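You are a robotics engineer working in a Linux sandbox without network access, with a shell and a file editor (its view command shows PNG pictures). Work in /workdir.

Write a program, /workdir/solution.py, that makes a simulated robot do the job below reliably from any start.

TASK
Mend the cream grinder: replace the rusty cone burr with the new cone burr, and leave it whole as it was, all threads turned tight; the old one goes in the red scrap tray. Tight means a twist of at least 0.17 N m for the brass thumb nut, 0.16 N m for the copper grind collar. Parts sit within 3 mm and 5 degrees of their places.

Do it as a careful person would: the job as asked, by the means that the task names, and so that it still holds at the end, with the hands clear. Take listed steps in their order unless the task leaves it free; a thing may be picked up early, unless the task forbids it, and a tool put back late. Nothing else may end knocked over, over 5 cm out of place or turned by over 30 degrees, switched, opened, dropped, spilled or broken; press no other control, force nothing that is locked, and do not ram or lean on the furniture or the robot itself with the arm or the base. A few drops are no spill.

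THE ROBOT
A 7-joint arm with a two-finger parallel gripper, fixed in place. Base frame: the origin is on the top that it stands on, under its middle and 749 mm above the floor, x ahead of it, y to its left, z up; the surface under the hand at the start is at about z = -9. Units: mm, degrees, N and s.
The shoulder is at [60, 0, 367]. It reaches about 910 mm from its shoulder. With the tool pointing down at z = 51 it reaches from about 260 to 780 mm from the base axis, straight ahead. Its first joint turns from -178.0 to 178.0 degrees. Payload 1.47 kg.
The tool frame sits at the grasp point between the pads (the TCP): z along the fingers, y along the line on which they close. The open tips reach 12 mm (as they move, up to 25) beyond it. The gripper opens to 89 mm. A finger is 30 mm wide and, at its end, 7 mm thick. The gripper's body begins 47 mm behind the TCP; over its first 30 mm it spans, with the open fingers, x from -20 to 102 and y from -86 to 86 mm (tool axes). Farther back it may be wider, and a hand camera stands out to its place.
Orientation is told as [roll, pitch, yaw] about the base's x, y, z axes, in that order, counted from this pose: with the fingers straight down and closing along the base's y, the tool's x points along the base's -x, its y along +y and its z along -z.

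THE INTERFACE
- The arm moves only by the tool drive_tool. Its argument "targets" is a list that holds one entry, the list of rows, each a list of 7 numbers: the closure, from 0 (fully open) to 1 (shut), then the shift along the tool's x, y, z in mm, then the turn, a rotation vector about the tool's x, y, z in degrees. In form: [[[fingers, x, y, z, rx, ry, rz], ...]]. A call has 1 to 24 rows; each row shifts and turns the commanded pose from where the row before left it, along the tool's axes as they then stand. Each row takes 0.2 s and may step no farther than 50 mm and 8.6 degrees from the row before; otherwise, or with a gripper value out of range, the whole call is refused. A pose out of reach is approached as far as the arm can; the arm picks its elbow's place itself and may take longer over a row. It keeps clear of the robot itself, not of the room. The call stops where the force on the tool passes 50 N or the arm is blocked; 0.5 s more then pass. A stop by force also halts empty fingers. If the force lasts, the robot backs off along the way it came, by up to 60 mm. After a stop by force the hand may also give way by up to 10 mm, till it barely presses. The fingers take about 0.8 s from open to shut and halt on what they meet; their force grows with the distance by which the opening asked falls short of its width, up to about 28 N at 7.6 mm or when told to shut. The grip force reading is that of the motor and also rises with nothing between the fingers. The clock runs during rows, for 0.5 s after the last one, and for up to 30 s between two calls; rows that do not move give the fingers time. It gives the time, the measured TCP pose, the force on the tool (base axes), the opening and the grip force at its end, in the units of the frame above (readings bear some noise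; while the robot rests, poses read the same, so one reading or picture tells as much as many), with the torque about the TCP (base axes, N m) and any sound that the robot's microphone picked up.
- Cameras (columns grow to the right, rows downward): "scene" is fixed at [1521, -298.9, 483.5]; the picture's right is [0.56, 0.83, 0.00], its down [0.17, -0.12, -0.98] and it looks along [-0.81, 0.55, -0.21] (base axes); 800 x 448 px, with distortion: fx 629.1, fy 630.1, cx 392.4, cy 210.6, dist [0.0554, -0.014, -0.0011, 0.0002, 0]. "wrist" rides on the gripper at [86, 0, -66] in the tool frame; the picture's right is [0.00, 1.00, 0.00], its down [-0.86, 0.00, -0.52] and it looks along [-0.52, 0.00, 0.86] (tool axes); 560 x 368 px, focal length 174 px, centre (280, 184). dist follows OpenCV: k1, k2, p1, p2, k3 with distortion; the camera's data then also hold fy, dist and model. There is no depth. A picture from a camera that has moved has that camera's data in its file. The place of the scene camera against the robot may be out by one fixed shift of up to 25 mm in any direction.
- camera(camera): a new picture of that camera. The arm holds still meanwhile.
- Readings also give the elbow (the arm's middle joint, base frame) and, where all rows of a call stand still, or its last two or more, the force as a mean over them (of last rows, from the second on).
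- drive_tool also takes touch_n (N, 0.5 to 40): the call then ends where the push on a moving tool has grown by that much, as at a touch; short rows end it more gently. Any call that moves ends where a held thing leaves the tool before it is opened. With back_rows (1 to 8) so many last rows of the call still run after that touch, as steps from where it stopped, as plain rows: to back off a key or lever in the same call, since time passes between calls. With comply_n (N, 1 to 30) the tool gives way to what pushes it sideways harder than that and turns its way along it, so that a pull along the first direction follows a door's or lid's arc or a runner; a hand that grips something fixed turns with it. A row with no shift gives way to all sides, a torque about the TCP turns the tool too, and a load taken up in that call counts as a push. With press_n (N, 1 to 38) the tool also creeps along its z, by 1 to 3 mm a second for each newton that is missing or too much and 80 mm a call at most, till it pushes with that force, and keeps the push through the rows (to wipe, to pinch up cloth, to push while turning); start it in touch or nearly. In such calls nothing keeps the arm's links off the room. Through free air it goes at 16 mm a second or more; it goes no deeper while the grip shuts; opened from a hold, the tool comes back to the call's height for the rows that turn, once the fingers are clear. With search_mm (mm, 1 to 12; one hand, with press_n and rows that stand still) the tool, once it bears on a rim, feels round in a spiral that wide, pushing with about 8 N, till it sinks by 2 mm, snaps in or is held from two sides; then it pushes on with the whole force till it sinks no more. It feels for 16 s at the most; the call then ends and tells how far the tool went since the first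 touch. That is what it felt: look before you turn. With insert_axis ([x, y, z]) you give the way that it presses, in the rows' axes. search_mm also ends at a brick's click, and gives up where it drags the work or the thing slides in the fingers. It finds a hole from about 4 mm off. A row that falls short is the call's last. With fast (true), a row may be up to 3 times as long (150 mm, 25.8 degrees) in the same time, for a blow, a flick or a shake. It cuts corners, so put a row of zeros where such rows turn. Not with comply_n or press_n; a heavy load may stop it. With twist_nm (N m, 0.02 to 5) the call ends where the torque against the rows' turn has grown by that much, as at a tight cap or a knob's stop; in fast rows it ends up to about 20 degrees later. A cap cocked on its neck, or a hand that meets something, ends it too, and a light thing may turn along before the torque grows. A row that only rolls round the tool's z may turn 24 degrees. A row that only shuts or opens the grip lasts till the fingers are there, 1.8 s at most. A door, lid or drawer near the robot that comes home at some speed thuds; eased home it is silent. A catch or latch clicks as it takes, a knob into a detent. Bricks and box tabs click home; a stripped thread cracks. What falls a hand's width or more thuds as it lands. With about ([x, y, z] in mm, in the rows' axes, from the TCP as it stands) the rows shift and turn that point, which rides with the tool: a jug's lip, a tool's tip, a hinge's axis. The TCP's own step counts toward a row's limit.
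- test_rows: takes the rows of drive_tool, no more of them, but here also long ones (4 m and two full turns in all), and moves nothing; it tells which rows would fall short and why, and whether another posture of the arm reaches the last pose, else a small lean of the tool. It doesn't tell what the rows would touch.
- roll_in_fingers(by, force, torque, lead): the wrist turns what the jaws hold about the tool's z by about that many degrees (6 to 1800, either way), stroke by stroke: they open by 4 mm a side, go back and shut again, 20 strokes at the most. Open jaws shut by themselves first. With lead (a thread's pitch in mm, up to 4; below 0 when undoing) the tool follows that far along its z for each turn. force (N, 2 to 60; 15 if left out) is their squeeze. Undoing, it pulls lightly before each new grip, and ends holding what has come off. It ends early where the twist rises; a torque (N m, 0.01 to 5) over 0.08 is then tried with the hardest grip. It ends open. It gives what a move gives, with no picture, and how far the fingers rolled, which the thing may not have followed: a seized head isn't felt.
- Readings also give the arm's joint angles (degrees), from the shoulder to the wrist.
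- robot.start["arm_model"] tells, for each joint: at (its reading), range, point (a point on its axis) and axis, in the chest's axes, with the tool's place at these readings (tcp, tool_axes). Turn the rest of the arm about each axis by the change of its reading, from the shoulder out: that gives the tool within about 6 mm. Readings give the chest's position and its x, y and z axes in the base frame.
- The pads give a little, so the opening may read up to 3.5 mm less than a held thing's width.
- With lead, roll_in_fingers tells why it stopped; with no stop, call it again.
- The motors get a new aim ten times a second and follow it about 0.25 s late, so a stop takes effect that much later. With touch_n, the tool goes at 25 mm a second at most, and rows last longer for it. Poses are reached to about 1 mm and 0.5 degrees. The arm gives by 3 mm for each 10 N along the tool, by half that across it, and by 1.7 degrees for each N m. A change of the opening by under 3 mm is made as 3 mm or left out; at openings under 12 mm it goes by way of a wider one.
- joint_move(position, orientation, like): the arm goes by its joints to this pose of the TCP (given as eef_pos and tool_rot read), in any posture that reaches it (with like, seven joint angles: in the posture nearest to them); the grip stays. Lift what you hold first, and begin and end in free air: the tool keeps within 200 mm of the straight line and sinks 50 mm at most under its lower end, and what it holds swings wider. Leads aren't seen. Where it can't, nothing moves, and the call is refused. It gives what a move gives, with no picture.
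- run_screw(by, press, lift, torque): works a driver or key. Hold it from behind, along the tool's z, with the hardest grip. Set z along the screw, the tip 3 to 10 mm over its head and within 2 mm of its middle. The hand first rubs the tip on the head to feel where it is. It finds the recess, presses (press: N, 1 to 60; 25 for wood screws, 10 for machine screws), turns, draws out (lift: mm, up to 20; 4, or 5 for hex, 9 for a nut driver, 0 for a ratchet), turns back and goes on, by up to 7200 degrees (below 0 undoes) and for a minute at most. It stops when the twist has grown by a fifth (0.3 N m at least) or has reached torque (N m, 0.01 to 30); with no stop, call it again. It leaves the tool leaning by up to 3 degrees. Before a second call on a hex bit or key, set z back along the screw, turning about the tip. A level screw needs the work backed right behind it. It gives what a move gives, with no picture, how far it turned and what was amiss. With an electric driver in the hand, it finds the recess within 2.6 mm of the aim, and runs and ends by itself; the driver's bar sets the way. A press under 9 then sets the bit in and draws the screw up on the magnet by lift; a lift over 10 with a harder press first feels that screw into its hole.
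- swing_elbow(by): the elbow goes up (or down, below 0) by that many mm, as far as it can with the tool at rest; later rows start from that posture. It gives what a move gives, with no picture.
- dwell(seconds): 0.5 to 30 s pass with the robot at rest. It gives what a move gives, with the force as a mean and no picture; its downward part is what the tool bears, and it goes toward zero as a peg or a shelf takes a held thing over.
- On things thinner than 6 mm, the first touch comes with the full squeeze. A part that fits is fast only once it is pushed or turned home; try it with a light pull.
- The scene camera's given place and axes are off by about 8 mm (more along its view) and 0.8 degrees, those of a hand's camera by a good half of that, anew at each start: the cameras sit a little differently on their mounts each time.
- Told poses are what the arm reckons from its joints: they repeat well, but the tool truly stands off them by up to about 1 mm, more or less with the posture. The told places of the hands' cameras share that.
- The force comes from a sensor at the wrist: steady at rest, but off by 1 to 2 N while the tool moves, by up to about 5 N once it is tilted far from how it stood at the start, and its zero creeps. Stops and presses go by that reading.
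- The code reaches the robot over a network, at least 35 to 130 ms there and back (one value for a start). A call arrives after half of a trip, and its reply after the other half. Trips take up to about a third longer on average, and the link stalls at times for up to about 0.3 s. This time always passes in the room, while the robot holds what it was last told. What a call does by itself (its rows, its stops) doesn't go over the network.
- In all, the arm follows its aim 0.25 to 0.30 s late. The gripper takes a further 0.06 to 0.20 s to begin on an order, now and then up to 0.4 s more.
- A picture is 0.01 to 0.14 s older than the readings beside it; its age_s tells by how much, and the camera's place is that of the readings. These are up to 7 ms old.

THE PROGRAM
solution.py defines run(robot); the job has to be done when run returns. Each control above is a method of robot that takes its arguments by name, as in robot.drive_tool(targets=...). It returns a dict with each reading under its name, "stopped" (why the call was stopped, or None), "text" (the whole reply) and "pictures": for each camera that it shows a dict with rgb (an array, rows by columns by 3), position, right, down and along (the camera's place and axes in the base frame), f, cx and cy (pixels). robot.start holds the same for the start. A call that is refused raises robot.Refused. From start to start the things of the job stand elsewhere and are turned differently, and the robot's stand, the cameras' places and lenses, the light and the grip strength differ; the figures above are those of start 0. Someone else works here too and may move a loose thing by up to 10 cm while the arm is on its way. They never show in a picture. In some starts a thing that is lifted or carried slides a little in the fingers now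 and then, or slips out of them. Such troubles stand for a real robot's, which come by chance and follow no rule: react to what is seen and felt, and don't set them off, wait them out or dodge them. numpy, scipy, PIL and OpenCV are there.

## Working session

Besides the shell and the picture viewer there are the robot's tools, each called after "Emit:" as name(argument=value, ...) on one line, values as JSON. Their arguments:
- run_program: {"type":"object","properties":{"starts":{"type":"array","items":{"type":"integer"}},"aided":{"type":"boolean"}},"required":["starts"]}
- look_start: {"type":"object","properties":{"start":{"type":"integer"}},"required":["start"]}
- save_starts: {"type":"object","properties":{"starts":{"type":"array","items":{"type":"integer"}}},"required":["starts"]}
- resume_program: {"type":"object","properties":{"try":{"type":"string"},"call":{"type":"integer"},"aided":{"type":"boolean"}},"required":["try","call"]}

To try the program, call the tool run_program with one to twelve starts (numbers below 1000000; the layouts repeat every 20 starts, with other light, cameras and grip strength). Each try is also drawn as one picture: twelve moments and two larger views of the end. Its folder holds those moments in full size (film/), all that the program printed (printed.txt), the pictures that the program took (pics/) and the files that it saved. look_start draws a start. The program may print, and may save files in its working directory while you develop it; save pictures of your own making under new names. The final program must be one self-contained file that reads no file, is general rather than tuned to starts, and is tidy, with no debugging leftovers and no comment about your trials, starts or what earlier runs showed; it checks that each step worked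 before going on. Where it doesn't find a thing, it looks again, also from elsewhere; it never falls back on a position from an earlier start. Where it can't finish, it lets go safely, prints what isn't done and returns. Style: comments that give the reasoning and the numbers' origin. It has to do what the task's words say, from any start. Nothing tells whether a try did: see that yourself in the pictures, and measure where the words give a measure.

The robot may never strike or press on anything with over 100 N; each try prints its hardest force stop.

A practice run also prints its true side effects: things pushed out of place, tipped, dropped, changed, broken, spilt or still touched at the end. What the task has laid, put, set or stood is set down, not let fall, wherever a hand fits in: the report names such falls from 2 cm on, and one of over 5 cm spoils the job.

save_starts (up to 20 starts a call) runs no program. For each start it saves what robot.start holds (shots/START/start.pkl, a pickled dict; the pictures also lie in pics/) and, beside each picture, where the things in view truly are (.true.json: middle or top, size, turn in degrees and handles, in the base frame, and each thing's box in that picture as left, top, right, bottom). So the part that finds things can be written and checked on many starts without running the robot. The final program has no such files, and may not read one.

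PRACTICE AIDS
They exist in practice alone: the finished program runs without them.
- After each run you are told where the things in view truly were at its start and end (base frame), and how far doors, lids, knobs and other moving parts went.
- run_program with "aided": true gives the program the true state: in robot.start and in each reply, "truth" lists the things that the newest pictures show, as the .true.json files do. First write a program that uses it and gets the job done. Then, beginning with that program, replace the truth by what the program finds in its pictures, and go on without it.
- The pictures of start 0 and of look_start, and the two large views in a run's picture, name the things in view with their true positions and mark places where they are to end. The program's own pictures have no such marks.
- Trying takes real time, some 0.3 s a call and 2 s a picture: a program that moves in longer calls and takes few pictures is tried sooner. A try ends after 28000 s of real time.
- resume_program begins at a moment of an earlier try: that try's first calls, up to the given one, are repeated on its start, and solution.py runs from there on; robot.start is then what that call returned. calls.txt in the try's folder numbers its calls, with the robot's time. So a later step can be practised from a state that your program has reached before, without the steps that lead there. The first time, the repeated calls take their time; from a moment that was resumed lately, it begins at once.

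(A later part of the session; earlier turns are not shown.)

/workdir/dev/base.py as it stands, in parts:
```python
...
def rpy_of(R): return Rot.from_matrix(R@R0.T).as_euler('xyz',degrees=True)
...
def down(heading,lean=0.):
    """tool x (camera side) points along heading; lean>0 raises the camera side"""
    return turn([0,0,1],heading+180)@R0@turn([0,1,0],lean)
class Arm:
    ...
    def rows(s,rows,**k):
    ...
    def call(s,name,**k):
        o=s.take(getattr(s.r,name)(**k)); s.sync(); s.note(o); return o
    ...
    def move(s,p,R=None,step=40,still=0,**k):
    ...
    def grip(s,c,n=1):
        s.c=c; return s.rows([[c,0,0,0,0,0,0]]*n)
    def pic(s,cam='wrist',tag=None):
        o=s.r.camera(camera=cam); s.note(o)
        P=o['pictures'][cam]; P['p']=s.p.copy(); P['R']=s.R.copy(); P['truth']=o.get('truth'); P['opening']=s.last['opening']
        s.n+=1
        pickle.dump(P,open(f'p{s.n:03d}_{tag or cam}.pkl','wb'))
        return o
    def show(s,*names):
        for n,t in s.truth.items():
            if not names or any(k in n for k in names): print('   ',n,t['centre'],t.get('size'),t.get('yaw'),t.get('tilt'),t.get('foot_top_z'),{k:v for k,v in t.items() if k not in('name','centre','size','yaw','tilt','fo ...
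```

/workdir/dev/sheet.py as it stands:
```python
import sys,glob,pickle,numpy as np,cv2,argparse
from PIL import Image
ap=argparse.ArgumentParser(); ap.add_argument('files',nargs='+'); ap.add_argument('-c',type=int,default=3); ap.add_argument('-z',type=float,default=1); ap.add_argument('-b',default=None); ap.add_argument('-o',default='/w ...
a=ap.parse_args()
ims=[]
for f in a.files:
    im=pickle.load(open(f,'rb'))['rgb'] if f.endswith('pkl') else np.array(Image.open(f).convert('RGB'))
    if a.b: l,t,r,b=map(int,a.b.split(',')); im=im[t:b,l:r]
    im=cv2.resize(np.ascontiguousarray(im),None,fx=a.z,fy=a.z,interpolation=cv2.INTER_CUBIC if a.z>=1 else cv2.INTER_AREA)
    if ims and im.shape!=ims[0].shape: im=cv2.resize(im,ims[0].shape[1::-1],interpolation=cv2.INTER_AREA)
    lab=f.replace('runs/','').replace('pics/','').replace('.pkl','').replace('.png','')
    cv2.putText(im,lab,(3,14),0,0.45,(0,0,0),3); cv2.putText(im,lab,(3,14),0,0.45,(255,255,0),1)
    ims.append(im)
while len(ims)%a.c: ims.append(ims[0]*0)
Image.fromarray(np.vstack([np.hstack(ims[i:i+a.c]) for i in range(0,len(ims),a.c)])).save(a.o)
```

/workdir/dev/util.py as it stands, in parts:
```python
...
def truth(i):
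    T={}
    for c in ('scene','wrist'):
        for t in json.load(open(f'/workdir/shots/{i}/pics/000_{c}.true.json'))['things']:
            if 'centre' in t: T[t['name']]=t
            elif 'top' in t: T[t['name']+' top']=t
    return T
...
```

Emit:
resume_program(try="004_start4", call=138, aided=true)

```text
start 4: the program ran to its end; ended at 425 s after 117 calls; force stops 0; side effects: none; picture: runs/005_start4/film.png
truly, at the start (base frame, mm): cream grinder middle [483.0, 195.0, 85.0], turned -38.0 degrees; new cone burr middle [710.0, 272.0, 21.0], turned -136.0 degrees; dosing hopper middle [495.0, 210.0, 184.0], turned -38.0 degrees; bellows middle [495.0, 210.0, 220.0], turned -38.0 degrees; bellows lid middle [495.0, 210.0, 248.0], turned -38.0 degrees; copper grind collar middle [495.0, 210.0, 154.0], turned -38.0 degrees; red scrap tray top [271.0, 275.0, -2.0], turned -10.0 degrees
truly, at the end (base frame, mm): cream grinder middle [483.0, 195.0, 85.0], turned -38.0 degrees; new cone burr middle [710.0, 272.0, 21.0], turned -136.0 degrees; ring burr middle [462.0, -19.0, 5.0], turned 0.0 degrees; dosing hopper middle [359.0, -128.0, 16.0], turned -36.0 degrees; bellows middle [459.0, -129.0, 15.0], turned -36.0 degrees; bellows lid middle [561.0, -129.0, 8.0], turned -38.0 degrees; brass thumb nut middle [381.0, -19.0, 0.0], turned 9.0 degrees; copper grind collar middle [563.0, -18.0, 11.0], turned 117.0 degrees; rusty cone burr middle [271.0, 276.0, 13.0], turned -18.0 degrees; red scrap tray top [271.0, 275.0, -2.0], turned -10.0 degrees; spare part card middle [711.0, 233.0, 6.0], turned -8.0 degrees; red scrap tray middle [271.0, 275.0, 6.0], turned -10.0 degrees; red t-shirt middle [506.0, 544.0, 16.0], its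 own corners (two of the hem, then the upper outer ends) [[522.0, 492.0, -3.0], [500.0, 549.0, -5.0], [571.0, 569.0, -5.0], [386.0, 516.0, -5.0]], the middle of its top edge [477.0, 594.0, -4.0], 22% lying open; grinder leaflet middle [841.0, 445.0, 126.0], turned -16.0 degrees
 
   real grip 202.2
spun t 385.3 p [495.7, 209.7, 204.0] r [0.0, 0.0, -3.6] F [1.3, -0.9, 1.2] T [-0.11, 0.09, 0.0] open 23.6 28.0 err [ 0.7  -0.3   4.37]  
[ -27.4   21.    55.5  122.7  -23.6   47.5 -133.7]
   real spun 209.3
    brass thumb nut [494.0, 211.0, 180.0] [24.0, 24.0, 13.0] -175.0 0 [174.0, 187.0] {}
    rusty cone burr [495.0, 210.0, 151.0] [31.0, 31.0, 30.0] -38.0 0 [136.0, 166.0] {}
pull t 386.1 p [494.5, 210.5, 205.1] r [0.0, 0.1, -3.8] F [0.6, 0.2, -0.1] T [-0.03, 0.08, -0.01] open 23.6 28.1 err [-0.5   0.5   3.47]  
    brass thumb nut [493.0, 212.0, 182.0] [24.0, 24.0, 13.0] -175.0 0 [175.0, 188.0] {}
set t 396.2 p [379.8, -19.4, 23.9] r [0.1, -0.1, -179.8] F [0.0, 0.2, 1.4] T [-0.06, 0.11, 0.0] open 23.6 27.7 err [-0.2  0.6  0. ] STOP stopped in row 7: the force on the tool changed by as much a
    brass thumb nut [381.0, -19.0, 0.0] [24.0, 24.0, 13.0] 9.0 0 [-6.0, 7.0] {}
   real nut 231.3
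rusty t 405.2 p [494.7, 209.5, 178.4] r [0.2, -0.1, -154.0] F [0.6, -0.5, 0.3] T [-0.09, 0.06, 0.0] open 19.6 28.1 err [-0.3 -0.5 -0.6]  
lift 1 t 406.0 p [494.9, 209.6, 178.6] r [0.2, -0.2, -154.1] F [-1.0, -1.7, -0.3] T [-0.08, 0.07, 0.0] open 19.6 28.1 err [-0.1 -0.4 -1.4]  
    rusty cone burr [495.0, 211.0, 151.0] [31.0, 31.0, 30.0] -42.0 0 [136.0, 166.0] {}
lift 3 t 407.0 p [494.7, 209.4, 182.6] r [0.2, -0.1, -154.1] F [1.4, -1.9, -1.0] T [-0.12, 0.07, 0.0] open 19.6 27.8 err [-0.3 -0.6 -0.4]  
    rusty cone burr [495.0, 211.0, 155.0] [31.0, 31.0, 30.0] -42.0 0 [140.0, 170.0] {}
lift 6 t 407.8 p [494.7, 209.3, 188.7] r [0.2, -0.1, -154.0] F [0.2, -0.7, -0.7] T [-0.07, 0.05, 0.0] open 19.6 27.5 err [-0.3 -0.7 -0.3]  
    rusty cone burr [495.0, 211.0, 161.0] [31.0, 31.0, 30.0] -42.0 0 [146.0, 176.0] {}
lift 15 t 408.5 p [494.8, 209.4, 202.5] r [0.2, -0.2, -154.0] F [-0.2, -0.8, -1.0] T [-0.13, 0.08, 0.0] open 19.6 27.7 err [-0.2 -0.6 -1.5]  
    rusty cone burr [495.0, 211.0, 175.0] [31.0, 31.0, 30.0] -42.0 0 [160.0, 190.0] {}
lift 30 t 409.3 p [495.0, 209.9, 234.2] r [0.1, -0.1, -154.0] F [0.6, 0.6, -0.5] T [-0.09, 0.07, 0.0] open 19.6 27.9 err [ 0.  -0.1  0.2]  
    rusty cone burr [495.0, 211.0, 206.0] [31.0, 31.0, 30.0] -42.0 0 [191.0, 221.0] {}
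set t 414.9 p [271.4, 275.5, 40.3] r [0.2, -0.1, -130.2] F [0.5, 0.3, 0.8] T [-0.04, 0.11, 0.0] open 19.2 27.9 err [0.4 0.5 0. ] STOP stopped in row 7: the force on the tool changed by as much a
    rusty cone burr [271.0, 276.0, 13.0] [31.0, 31.0, 30.0] -18.0 0 [-2.0, 28.0] {}
   real rust 262.2
```

```bash
cd /workdir; d=$(ls -d runs/* | tail -1); cut -c1-200 $d/printed.txt | sed 's/\[[0-9.]*, [0-9.]*, [0-9.]*\] \(-\?[0-9.]* [0-9]* \[\)/\1/' | head -n -14; ls $d | grep pkl | tr '\n' ' '; tail -1 $d/calls.txt
```

```text
jm t 272.1 p [560.8, -19.7, 240.2] r [-0.2, 0.1, -179.9] F [0.4, 0.3, -0.9] T [-0.04, 0.05, 0.0] open 58.7 27.4 err [0. 0. 0.]  
    copper grind collar [563.0, -19.0, 224.0] 117.0 0 [207.0, 241.0] {}
set t 276.1 p [560.3, -19.4, 27.2] r [0.1, 0.0, -179.9] F [0.0, 0.1, 0.2] T [-0.03, 0.03, -0.01] open 58.7 27.7 err [0.3 0.6 0. ] STOP stopped in row 9: the force on the tool changed by as much a
   real collar 20.5
ring t 285.4 p [494.9, 210.1, 175.0] r [0.1, -0.1, 142.0] F [0.4, 0.1, 0.3] T [-0.01, 0.09, 0.0] open 43.1 27.3 err [-0.1  0.1 -0. ]  
lift 1 t 286.2 p [494.7, 210.0, 175.4] r [0.2, -0.2, 142.0] F [0.9, 0.2, -0.6] T [-0.04, 0.13, 0.0] open 43.1 27.2 err [-0.3  0.  -0.6]  
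    ring burr [495.0, 210.0, 149.0] -38.0 0 [138.0, 160.0] {}
lift 3 t 287.0 p [495.0, 209.9, 178.5] r [0.3, -0.2, 142.0] F [-0.2, -0.9, -1.2] T [-0.06, 0.1, 0.03] open 43.1 27.5 err [ 0.  -0.1 -0.5]  
    ring burr [495.0, 211.0, 152.0] -38.0 0 [141.0, 163.0] {}
lift 6 t 287.8 p [494.8, 210.3, 184.9] r [0.1, -0.1, 142.0] F [0.3, 0.2, -1.2] T [-0.03, 0.04, 0.0] open 43.1 27.9 err [-0.2  0.3 -0.1]  
    ring burr [495.0, 211.0, 159.0] -38.0 0 [148.0, 170.0] {}
lift 35 t 288.6 p [494.7, 209.5, 219.3] r [0.2, -0.2, 141.9] F [0.1, 0.1, -1.2] T [-0.02, 0.01, -0.01] open 43.1 27.9 err [-0.3 -0.5 -0.7]  
    ring burr [495.0, 210.0, 193.0] -38.0 0 [182.0, 204.0] {}
set t 294.0 p [460.6, -20.0, 30.8] r [-0.1, -0.1, 180.0] F [0.2, 0.8, 0.0] T [-0.07, 0.03, 0.0] open 43.1 27.9 err [ 0.6 -0.  -0. ] STOP stopped in row 7: the force on the tool changed by as much a
    ring burr [462.0, -19.0, 5.0] 0.0 0 [-6.0, 16.0] {}
   real ring 50.0
wound t 304.4 p [494.8, 208.7, 193.0] r [0.1, -0.1, 55.6] F [0.3, 0.2, -0.1] T [-0.04, 0.04, 0.01] open 39.5 0.1 err [-0.2 -1.3 -0. ]  
[ 12.1  13.6  13.8 124.3  -4.5  42.6 153.3]
grip t 305.6 p [494.9, 208.6, 193.1] r [0.1, -0.1, 55.7] F [0.2, 0.3, 0.1] T [-0.01, 0.07, -0.06] open 23.9 27.9 err [-0.1 -1.4  0.1]  
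   real grip 61.0
t t 306.3 p [494.9, 208.6, 193.1] r [0.1, -0.1, 59.8] F [0.1, 0.5, 0.0] T [-0.04, 0.04, -0.14] open 23.6 27.6 err [-0.1 -1.4  0.1]  
    brass thumb nut [495.0, 210.0, 172.0] -37.0 0 [166.0, 179.0] {}
    rusty cone burr [495.0, 210.0, 151.0] -38.0 0 [136.0, 166.0] {}
t t 307.1 p [494.9, 208.5, 193.1] r [0.1, -0.1, 63.8] F [0.2, 0.6, -0.2] T [-0.07, 0.04, -0.07] open 23.6 27.7 err [-0.1 -1.5  0.1]  
    brass thumb nut [495.0, 210.0, 172.0] -37.0 0 [166.0, 179.0] {}
    rusty cone burr [495.0, 210.0, 151.0] -38.0 0 [136.0, 166.0] {}
t t 307.9 p [494.9, 208.5, 193.1] r [0.1, -0.1, 68.0] F [0.3, 0.6, 0.2] T [-0.08, 0.07, -0.04] open 23.2 27.8 err [-0.1 -1.5  0.1]  
    brass thumb nut [495.0, 210.0, 172.0] -37.0 0 [166.0, 179.0] {}
    rusty cone burr [495.0, 210.0, 151.0] -38.0 0 [136.0, 166.0] {}
spun t 311.0 p [494.6, 208.9, 193.5] r [-0.1, 0.0, -3.8] F [0.6, 0.6, -2.6] T [-0.03, 0.04, -0.02] open 22.4 28.0 err [-0.4 -1.1 -0.3]  
[ -31.2   25.2   59.7  122.9  -29.9   47.8 -129.1]
   real spun 76.1
    brass thumb nut [495.0, 210.0, 173.0] -115.0 0 [166.0, 179.0] {}
    rusty cone burr [495.0, 210.0, 151.0] -38.0 0 [136.0, 166.0] {}
pull t 311.8 p [494.6, 208.9, 193.5] r [-0.1, 0.0, -3.9] F [1.8, 1.1, -5.5] T [-0.01, 0.01, 0.02] open 22.4 27.5 err [-0.4 -1.1 -2.3]  
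    brass thumb nut [495.0, 210.0, 173.0] -115.0 0 [166.0, 179.0] {}
   real back 84.8
grip t 318.8 p [495.4, 209.2, 194.1] r [0.0, 0.0, 55.9] F [1.7, -0.4, -0.1] T [-0.06, 0.04, 0.0] open 23.6 28.0 err [ 0.4 -0.8  0.3]  
   real grip 87.1
spun t 322.2 p [495.4, 208.9, 194.6] r [-0.1, -0.1, -3.8] F [4.2, -1.2, -3.5] T [-0.02, 0.09, -0.02] open 23.6 28.0 err [ 0.4  -1.1  -0.03]  
[ -30.5   24.6   58.9  122.8  -29.1   47.7 -129.7]
   real spun 95.6
    brass thumb nut [495.0, 210.0, 174.0] -175.0 0 [167.0, 180.0] {}
    rusty cone burr [495.0, 210.0, 151.0] -38.0 0 [136.0, 166.0] {}
pull t 323.0 p [495.4, 208.9, 194.6] r [-0.1, -0.2, -3.7] F [5.6, 0.5, -7.7] T [-0.11, -0.02, 0.0] open 23.6 28.0 err [ 0.4  -1.1  -2.03]  
    brass thumb nut [495.0, 210.0, 174.0] -175.0 0 [167.0, 180.0] {}
   real back 104.3
grip t 329.5 p [495.4, 209.4, 195.5] r [-0.2, -0.2, 55.7] F [1.6, -0.7, -0.1] T [0.01, 0.04, -0.01] open 23.9 28.0 err [ 0.4  -0.6   0.87]  
   real grip 106.2
spun t 332.7 p [495.5, 209.1, 195.9] r [-0.2, -0.1, -3.6] F [2.5, -0.9, -3.9] T [-0.08, 0.01, -0.02] open 23.9 27.7 err [ 0.5  -0.9   0.43]  
[ -30.7   24.4   59.1  122.8  -28.9   47.8 -130. ]
   real spun 115.7
    brass thumb nut [495.0, 210.0, 175.0] 126.0 0 [168.0, 181.0] {}
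    rusty cone burr [495.0, 210.0, 151.0] -38.0 0 [136.0, 166.0] {}
pull t 333.5 p [495.4, 209.1, 195.9] r [-0.1, -0.2, -3.6] F [5.1, 0.3, -8.7] T [-0.03, -0.09, 0.0] open 23.9 28.2 err [ 0.4  -0.9  -1.57]  
    brass thumb nut [495.0, 210.0, 175.0] 126.0 0 [168.0, 181.0] {}
   real back 124.3
grip t 340.2 p [495.2, 209.5, 196.9] r [-0.2, -0.2, 55.8] F [1.8, -0.7, 0.6] T [-0.05, 0.0, -0.01] open 22.4 27.8 err [ 0.2  -0.5   1.43]  
   real grip 126.4
spun t 343.4 p [495.5, 209.0, 197.4] r [-0.1, 0.0, -4.0] F [2.3, -1.5, -2.7] T [-0.07, -0.03, -0.03] open 22.4 27.8 err [ 0.5 -1.   1.1]  
[ -30.1   23.8   58.4  122.8  -27.8   47.7 -130.5]
   real spun 135.4
    brass thumb nut [495.0, 210.0, 175.0] 64.0 0 [169.0, 182.0] {}
    rusty cone burr [495.0, 210.0, 151.0] -38.0 0 [136.0, 166.0] {}
pull t 344.2 p [495.4, 209.0, 197.4] r [-0.1, -0.1, -3.8] F [4.3, -0.7, -5.7] T [-0.06, -0.02, -0.01] open 22.4 27.7 err [ 0.4 -1.  -0.9]  
    brass thumb nut [495.0, 210.0, 175.0] 64.0 0 [169.0, 182.0] {}
   real back 144.6
grip t 350.9 p [495.8, 209.9, 198.5] r [-0.1, -0.3, 56.0] F [3.0, -0.8, 0.3] T [-0.07, 0.07, -0.02] open 23.6 28.0 err [ 0.8 -0.1  2.2]  
   real grip 146.6
spun t 354.1 p [496.0, 208.9, 199.1] r [-0.1, -0.2, -3.8] F [2.6, -1.2, -1.5] T [-0.09, -0.03, -0.02] open 23.6 28.0 err [ 1.   -1.1   1.97]  
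[ -29.1   22.8   57.3  122.9  -26.6   47.4 -131.5]
   real spun 153.9
    brass thumb nut [495.0, 210.0, 176.0] 5.0 0 [170.0, 183.0] {}
    rusty cone burr [495.0, 210.0, 151.0] -38.0 0 [136.0, 166.0] {}
pull t 354.9 p [496.0, 208.9, 199.1] r [-0.1, -0.2, -3.8] F [5.0, -0.5, -5.9] T [-0.06, -0.06, -0.02] open 23.6 27.3 err [ 1.   -1.1  -0.03]  
    brass thumb nut [495.0, 210.0, 176.0] 5.0 0 [170.0, 183.0] {}
   real back 161.7
grip t 361.1 p [495.6, 209.6, 199.5] r [0.0, -0.2, 55.8] F [2.2, -1.1, 0.2] T [-0.03, 0.04, -0.02] open 23.9 27.7 err [ 0.6  -0.4   2.37]  
   real grip 163.6
spun t 364.2 p [495.8, 209.0, 200.0] r [-0.1, -0.2, -3.8] F [3.1, -0.2, -4.1] T [-0.15, -0.06, -0.03] open 23.9 27.9 err [ 0.8  -1.    2.03]  
[ -28.9   22.5   57.1  122.8  -26.1   47.5 -131.8]
   real spun 171.1
    brass thumb nut [495.0, 210.0, 177.0] -54.0 0 [171.0, 184.0] {}
    rusty cone burr [495.0, 210.0, 151.0] -38.0 0 [136.0, 166.0] {}
pull t 365.0 p [495.8, 209.0, 200.0] r [-0.1, -0.2, -3.8] F [4.0, -0.3, -6.0] T [-0.11, -0.06, -0.02] open 23.9 27.8 err [ 0.8  -1.    0.03]  
    brass thumb nut [495.0, 210.0, 177.0] -54.0 0 [171.0, 184.0] {}
   real back 180.1
grip t 371.9 p [495.5, 209.5, 200.2] r [0.1, -0.1, 55.8] F [2.2, -0.7, 0.2] T [-0.1, 0.08, -0.01] open 22.4 28.4 err [ 0.5  -0.5   2.23]  
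   real grip 182.3
spun t 375.0 p [495.8, 209.0, 200.8] r [-0.1, -0.1, -3.8] F [2.0, -1.3, -0.9] T [-0.16, -0.07, -0.02] open 22.4 27.4 err [ 0.8 -1.   2. ]  
[ -28.5   22.    56.6  122.9  -25.3   47.4 -132.4]
   real spun 191.8
    brass thumb nut [495.0, 210.0, 178.0] -116.0 0 [171.0, 184.0] {}
    rusty cone burr [495.0, 210.0, 151.0] -38.0 0 [136.0, 166.0] {}
pull t 375.8 p [495.8, 209.0, 200.8] r [0.0, -0.1, -3.8] F [4.3, -0.3, -5.8] T [-0.11, -0.12, 0.0] open 22.4 27.5 err [ 0.8 -1.  -0. ]  
    brass thumb nut [495.0, 210.0, 178.0] -116.0 0 [171.0, 184.0] {}
   real back 200.5
grip t 382.1 p [495.5, 209.8, 201.7] r [-0.1, -0.1, 55.8] F [1.8, -0.2, 0.3] T [-0.09, 0.03, -0.01] open 23.6 28.2 err [ 0.5 -0.2  2.9]  
   real grip 202.2
spun t 385.3 p [495.7, 209.7, 204.0] r [0.0, 0.0, -3.6] F [1.3, -0.9, 1.2] T [-0.11, 0.09, 0.0] open 23.6 28.0 err [ 0.7  -0.3   4.37]  
[ -27.4   21.    55.5  122.7  -23.6   47.5 -133.7]
   real spun 209.3
    brass thumb nut [494.0, 211.0, 180.0] -175.0 0 [174.0, 187.0] {}
    rusty cone burr [495.0, 210.0, 151.0] -38.0 0 [136.0, 166.0] {}
pull t 386.1 p [494.5, 210.5, 205.1] r [0.0, 0.1, -3.8] F [0.6, 0.2, -0.1] T [-0.03, 0.08, -0.01] open 23.6 28.1 err [-0.5   0.5   3.47]  
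    brass thumb nut [493.0, 212.0, 182.0] -175.0 0 [175.0, 188.0] {}
set t 396.2 p [379.8, -19.4, 23.9] r [0.1, -0.1, -179.8] F [0.0, 0.2, 1.4] T [-0.06, 0.11, 0.0] open 23.6 27.7 err [-0.2  0.6  0. ] STOP stopped in row 7: the force on the tool changed by as much a
    brass thumb nut [381.0, -19.0, 0.0] 9.0 0 [-6.0, 7.0] {}
   real nut 231.3
p001_collar.pkl p002_ring.pkl p003_ringheld.pkl p004_scene.pkl p005_ring.pkl p006_nut.pkl p007_scene.pkl p008_nutheld.pkl p009_scene.pkl p010_nut.pkl p011_rusty.pkl p012_scene.pkl p013_rustyheld.pkl p014_scene.pkl p015_tray.pkl p016_bare.pkl p017_scene.pkl p018_bare.pkl 255 424.9 s drive_tool
```

```bash
cd /workdir; d=runs/005_start4; python3 dev/sheet.py $d/p0{01,02,03,05,06,08,10,11,13,15,16}*.pkl -c 4 -z 2.5 -b 200,110,360,290 -o v/z.png;  python3 dev/sheet.py $d/p0{04,07,09,14,17}*.pkl -c 5 -z 4 -b 290,140,380,260 -o v/y.png;  python3 dev/sheet.py $d/p018*.pkl -c 1 -z 4 -b 200,40,360,190 -o v/x.png
```

```text
(no output)
```

View /workdir/v/z.png

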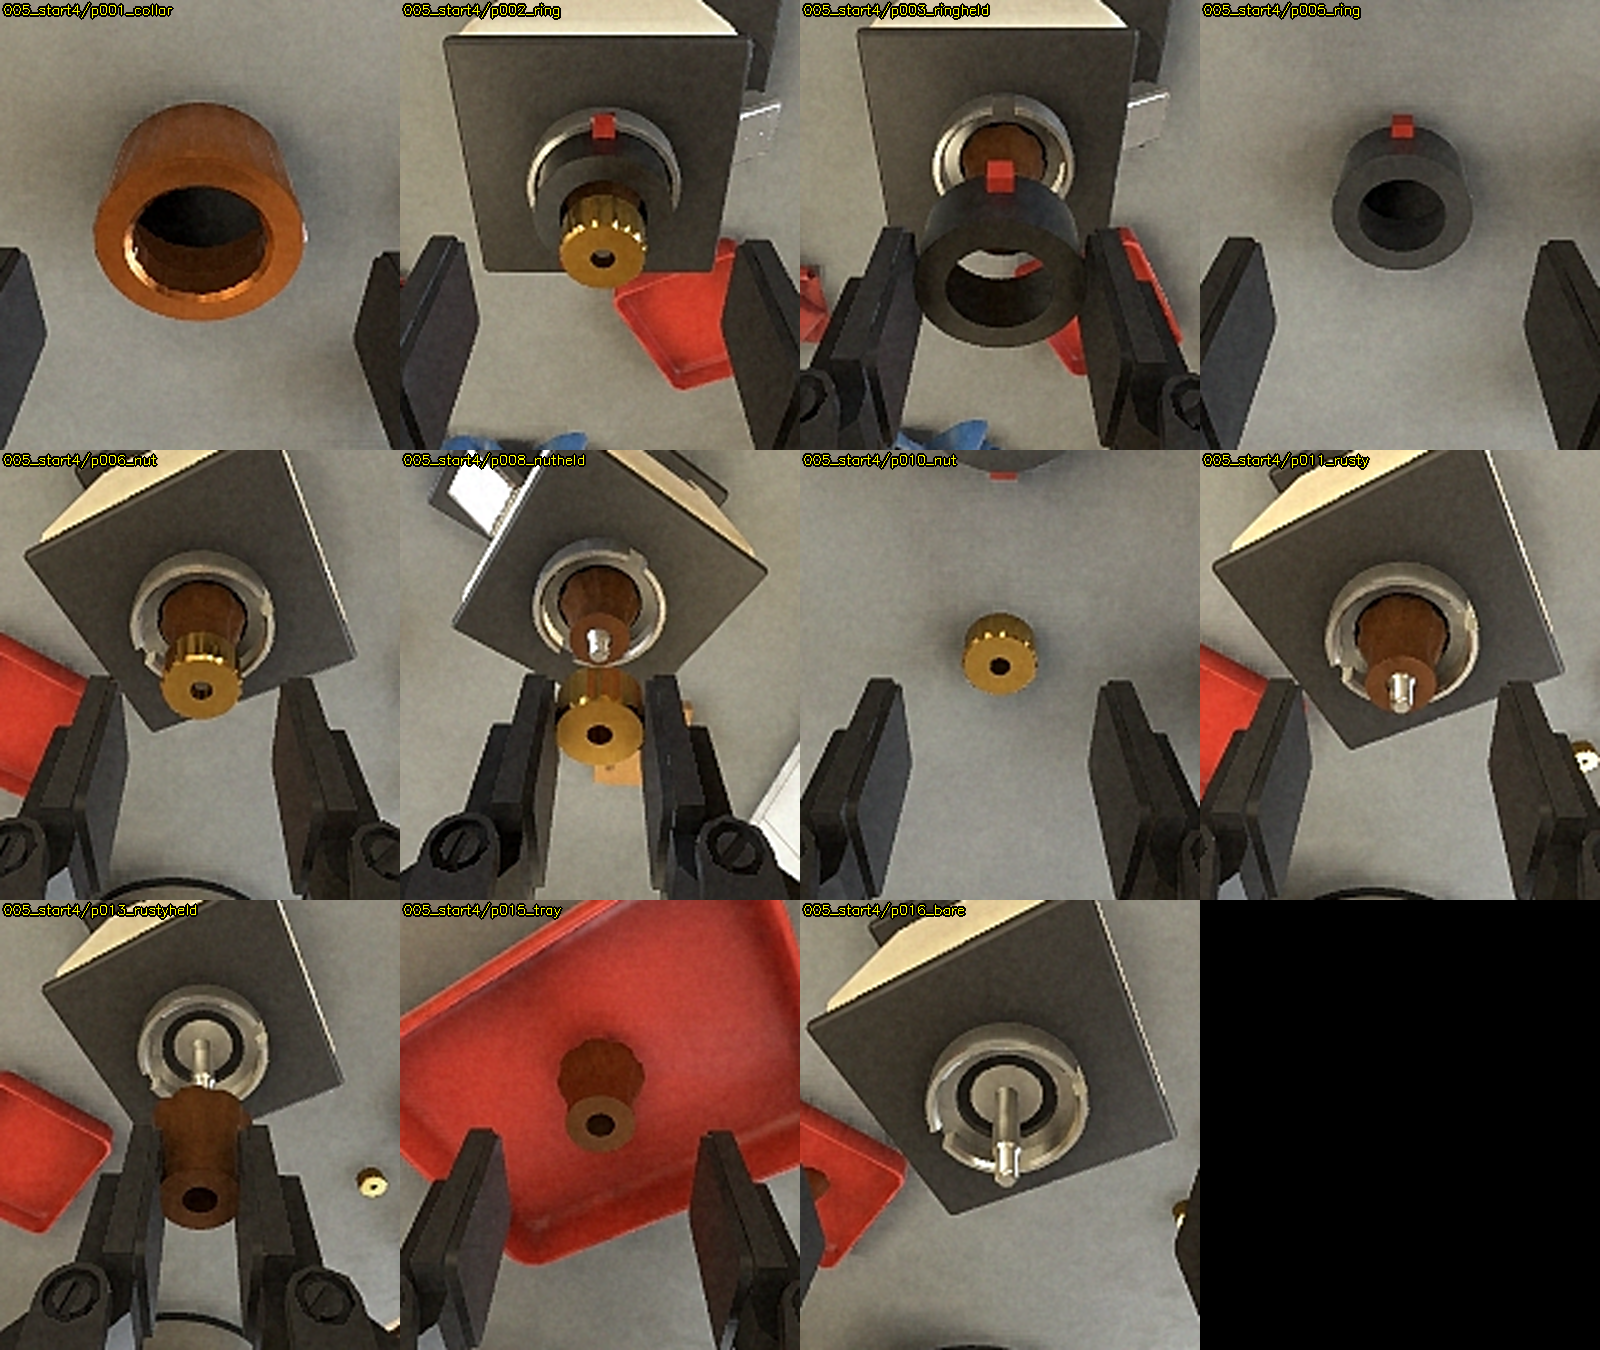

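View /workdir/v/y.png

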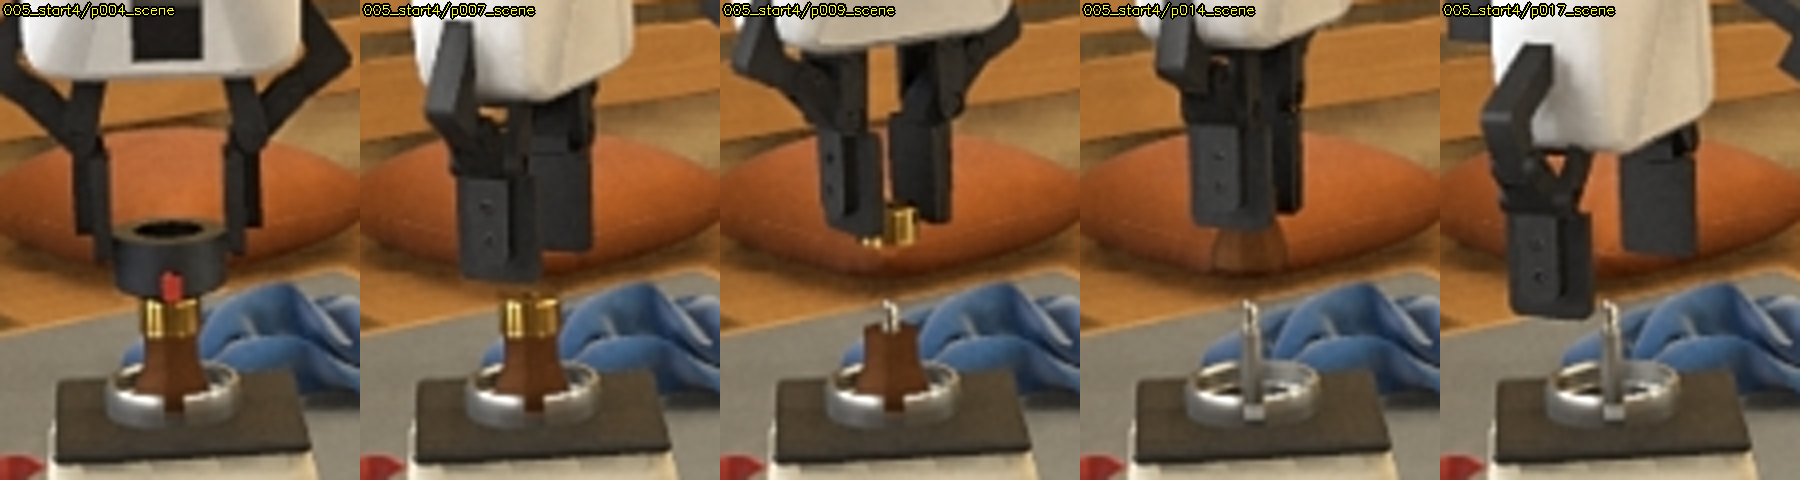

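View /workdir/v/x.png

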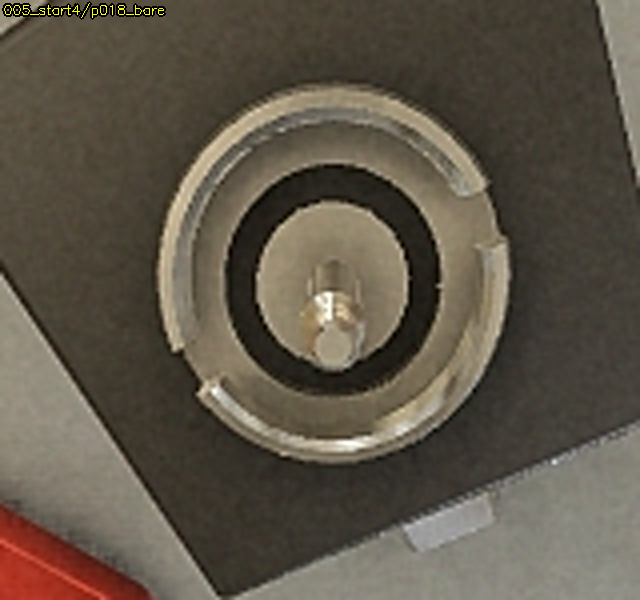

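```bash
cd /workdir/dev; cat > e5.py <<'EOF'
def spin(a,deg,lead=0,**k):
    n=int(np.ceil(abs(deg)/24))
    return a.rows([[a.c,0,0,lead*deg/360/n,0,0,deg/n]]*n,**k)
def run(robot):
    a=Arm(robot); t0=time.time()
    g=np.array([495,210.]); z0=-6; az=26
    def T(s): print('   real',s,round(time.time()-t0,1))
    def jm(p,h,like=None):
        a.call('joint_move',position=[float(v) for v in p],orientation=list(rpy_of(down(h))),like=[np.degrees(np.arctan2(p[1],p[0]-60)),0,0,100,0,80,0]); a.cp=np.array(p,float); a.cR=down(h)
    def brief(tag,n):
        t=a.truth[[k for k in a.truth if n in k][0]]; o=a.last
        print(tag,'p',a.p-[*g,0],'yaw',o['tool_rot'][2],'F',o['ft_force'],'Tz',o['torque'][2],'w',o['opening'],o['gripper_force'],'STOP' if o['stopped'] else '','|',t['centre'],t['yaw'],t['tilt'],t['foot_top_z'][0])
    def trials(n,offs,zh,zl,h=az):
        for dx,dy,dh in offs:
            a.move([g[0]+dx,g[1]+dy,zh],down(h+dh)); p=a.p-[*g,0]
            a.move([g[0]+dx,g[1]+dy,zl],step=4,touch_n=5); brief(f'{n} off {dx},{dy},{dh} from {p[:2]}',n)
            if (dx,dy,dh)!=offs[-1]: a.move([g[0]+dx,g[1]+dy,zh])
    a.c=0.5
    jm([710,272,150],-30); a.move([710,272,51]); a.grip(1); brief('new','new c'); a.move([710,272,240]); a.pic(tag='newheld'); jm([*g,240],az); brief('over','new c')
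    trials('new c',[(3,0,0),(0,2,0),(1.5,0,0),(0,0,0)],226,178); T('burr')
    a.grip(0.5); a.move([*g,205]); a.pic(tag='newon'); brief('on','new c'); a.move([*g,225])
    jm([381,-19,200],0); a.move([380,-20,21]); a.grip(1); brief('nut','nut'); a.move([380,-20,225]); jm([*g,225],az); brief('over','nut')
    trials('nut',[(3,0,0),(0,2,0),(1.5,0,0),(0,1,0),(0,0,0)],208,195)
    a.move([*g,206]); spin(a,-150); a.move([*g,195],step=3,touch_n=4); brief('seated','nut')
    a.rows([[1,0,0,1.2,0,0,0]]); brief('pushed','nut')
    for i in range(12):
        o=spin(a,300,1.,twist_nm=0.1); brief(f'spun {i}','nut')
        if o['stopped']: print(o['stopped']); break
        a.grip(1-32/89); spin(a,-300); a.grip(1)
    T('nut')
    for i in range(14):
        spin(a,4); brief('t','nut')
        if a.last['torque'][2]>0.3: break
    a.grip(0.3); a.move([*g,225]); brief('done','nut')
    jm([461,-20,200],0); a.move([461,-20,31]); a.grip(1); brief('ring','ring'); a.move([461,-20,230]); jm([*g,230],-38); brief('over','ring')
    trials('ring',[(0,0,20),(0,0,8),(0,0,4),(3,0,0),(0,2,0),(0,0,0)],192,172,-38)
    a.grip(0.1); a.move([*g,225]); brief('done','ring'); T('ring')
    jm([562,-19,200],0); a.move([562,-19,27]); a.grip(1); brief('coll','coll'); a.move([562,-19,230]); jm([*g,230],az); brief('over','coll')
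    trials('coll',[(3,0,0),(0,2,0),(0,0,0)],190,170)
    a.move([*g,186]); spin(a,-150); a.move([*g,170],step=3,touch_n=4); brief('seated','coll')
    a.rows([[1,0,0,1.2,0,0,0]]); brief('pushed','coll')
    for i in range(6):
        o=spin(a,300,2.,twist_nm=0.12); brief(f'spun {i}','coll')
        if o['stopped']: print(o['stopped']); break
        a.grip(1-68/89); spin(a,-300); a.grip(1)
    for i in range(14):
        spin(a,4); brief('t','coll')
        if a.last['torque'][2]>0.35: break
    a.grip(0.1); a.move([*g,225]); brief('done','coll'); T('coll')
    for n,p,zg,c,zh,zl in (('hopper',(358,-129),39,1,222,203),('bellows',(458,-130),36,1-52/89,256,237),('lid',(560,-130),35.5,1,286,271)):
        if n=='bellows': a.truth={'bellows':a.truth['bellows'],**a.truth}
        jm([*p,zh+10],0); a.move([*p,zg]); a.grip(c); brief(n,n); a.move([*p,zh+15]); jm([*g,zh+15],az); brief('over',n)
        trials(n,[(4,0,0),(0,3,0),(2,0,0),(0,0,0)],zh,zl)
        a.grip(0.1); a.move([*g,zh+30]); brief('done',n); T(n)
    a.pic(tag='end'); a.show()
EOF
cat base.py e5.py > ../solution.py
```

```text
(no output)
```

Emit:
resume_program(try="005_start4", call=255, aided=true)

```text
start 4: the program ran to its end; ended at 654 s after 186 calls; force stops 7, the hardest at 78 N; side effects: none; picture: runs/006_start4/film.png
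truly, at the start (base frame, mm): cream grinder middle [483.0, 195.0, 85.0], turned -38.0 degrees; new cone burr middle [710.0, 272.0, 21.0], turned -136.0 degrees; dosing hopper middle [495.0, 210.0, 184.0], turned -38.0 degrees; bellows middle [495.0, 210.0, 220.0], turned -38.0 degrees; bellows lid middle [495.0, 210.0, 248.0], turned -38.0 degrees; copper grind collar middle [495.0, 210.0, 154.0], turned -38.0 degrees; red scrap tray top [271.0, 275.0, -2.0], turned -10.0 degrees
truly, at the end (base frame, mm): cream grinder middle [477.0, 199.0, 85.0], turned -40.0 degrees; new cone burr middle [567.0, 127.0, 6.0], turned -100.0 degrees; ring burr middle [452.0, -9.0, 5.0], turned 14.0 degrees; dosing hopper middle [551.0, 426.0, 21.0], turned -98.0 degrees; bellows middle [459.0, -129.0, 15.0], turned -35.0 degrees; bellows lid middle [496.0, 211.0, 198.0], turned -6.0 degrees; brass thumb nut middle [489.0, 213.0, 177.0], turned 19.0 degrees; copper grind collar middle [489.0, 213.0, 158.0], turned 20.0 degrees; red scrap tray top [271.0, 275.0, -2.0], turned -10.0 degrees; spare part card middle [711.0, 233.0, 6.0], turned -8.0 degrees; red scrap tray middle [271.0, 275.0, 6.0], turned -10.0 degrees; red t-shirt middle [506.0, 544.0, 16.0], its own corners (two of the hem, then the upper outer ends) [[522.0, 492.0, -3.0], [500.0, 549.0, -5.0], [571.0, 569.0, -5.0], [386.0, 516.0, -5.0]], the middle of its top edge [477.0, 594.0, -4.0], 22% lying open
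9.0, 15.0] -35.0 0 -6.0
bellows off 2,0,0 from [2.2 0.1] p [  1.9  -0.2 236.8] yaw -154.0 F [0.5, -0.1, 0.2] Tz 0.0 w 52.1 0.1  | [459.0, -129.0, 15.0] -35.0 0 -6.0
bellows off 0,0,0 from [ 0.4 -0.2] p [ -0.1  -0.3 237. ] yaw -154.0 F [0.3, 0.2, 0.4] Tz 0.01 w 52.1 0.1  | [459.0, -129.0, 15.0] -35.0 0 -6.0
done p [  0.1   0.7 286.4] yaw -154.1 F [0.4, 0.0, -0.1] Tz -0.01 w 80.0 0.0  | [459.0, -129.0, 15.0] -35.0 0 -6.0
   real bellows 403.5
lid p [  64.4 -339.9   35.5] yaw -179.9 F [0.2, 0.1, 0.5] Tz -0.01 w 17.7 27.6  | [561.0, -129.0, 8.0] -37.0 0 -6.0
over p [  1.3  -1.2 301.3] yaw -153.9 F [0.5, 0.0, -0.1] Tz 0.0 w 17.7 28.2  | [497.0, 211.0, 274.0] -11.0 0 259.0
lid off 4,0,0 from [ 4.9 -1.4] p [  4.   -0.4 270.9] yaw -153.9 F [0.2, 0.1, 0.3] Tz 0.01 w 17.7 28.0  | [500.0, 211.0, 244.0] -11.0 0 229.0
lid off 0,3,0 from [0.  2.6] p [  0.3   3.1 271.7] yaw -153.9 F [0.3, -0.1, 0.2] Tz 0.01 w 17.7 27.9  | [496.0, 215.0, 244.0] -11.0 0 230.0
lid off 2,0,0 from [ 2.1 -0.4] p [  2.4  -0.4 272.1] yaw -153.9 F [0.4, 0.4, 0.5] Tz 0.01 w 17.7 28.2  | [498.0, 211.0, 245.0] -11.0 0 230.0
lid off 0,0,0 from [ 0.  -0.3] p [  0.   -0.2 272.2] yaw -153.9 F [0.6, 0.4, 0.2] Tz 0.0 w 17.7 28.4  | [496.0, 211.0, 245.0] -11.0 0 230.0
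done p [  0.1  -0.4 316.6] yaw -153.9 F [0.5, -0.3, -0.2] Tz 0.0 w 80.0 0.0  | [496.0, 211.0, 198.0] -6.0 0 183.0
   real lid 436.3
    bellows [459.0, -129.0, 15.0] [58.0, 58.0, 42.0] -35.0 0 [-6.0, 36.0] {}
    cream grinder [477.0, 199.0, 85.0] [116.0, 162.0, 182.0] -40.0 0 [-6.0, 176.0] {}
    new cone burr [567.0, 127.0, 6.0] [31.0, 31.0, 30.0] -100.0 100 [-17.0, 28.0] {}
    ring burr [452.0, -9.0, 5.0] [51.0, 43.0, 22.0] 14.0 0 [-6.0, 16.0] {}
    dosing hopper [551.0, 426.0, 21.0] [58.0, 58.0, 45.0] -98.0 70 [-24.0, 66.0] {}
    bellows lid [496.0, 211.0, 198.0] [58.0, 58.0, 29.0] -6.0 0 [183.0, 212.0] {}
    brass thumb nut [489.0, 213.0, 177.0] [24.0, 24.0, 13.0] 19.0 0 [170.0, 183.0] {}
    copper grind collar [489.0, 213.0, 158.0] [59.0, 59.0, 34.0] 20.0 0 [141.0, 175.0] {}
    rusty cone burr [489.0, 213.0, 151.0] [31.0, 31.0, 30.0] -40.0 0 [136.0, 166.0] {}
    spare part card [711.0, 233.0, 6.0] [100.0, 80.0, 24.0] -8.0 0 [-6.0, 18.0] {}
    grinder leaflet [841.0, 445.0, 126.0] [420.0, 193.0, 265.0] -16.0 0 [-6.0, 259.0] {}
    red t-shirt [506.0, 544.0, 16.0] None None None None {'top_z': 59.0, 'lies_open': 0.22, 'neck': [477.0, 594.0, -4.0]}
    red scrap tray [271.0, 275.0, 6.0] [140.0, 110.0, 25.0] -10.0 0 [-6.0, 19.0] {}
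```

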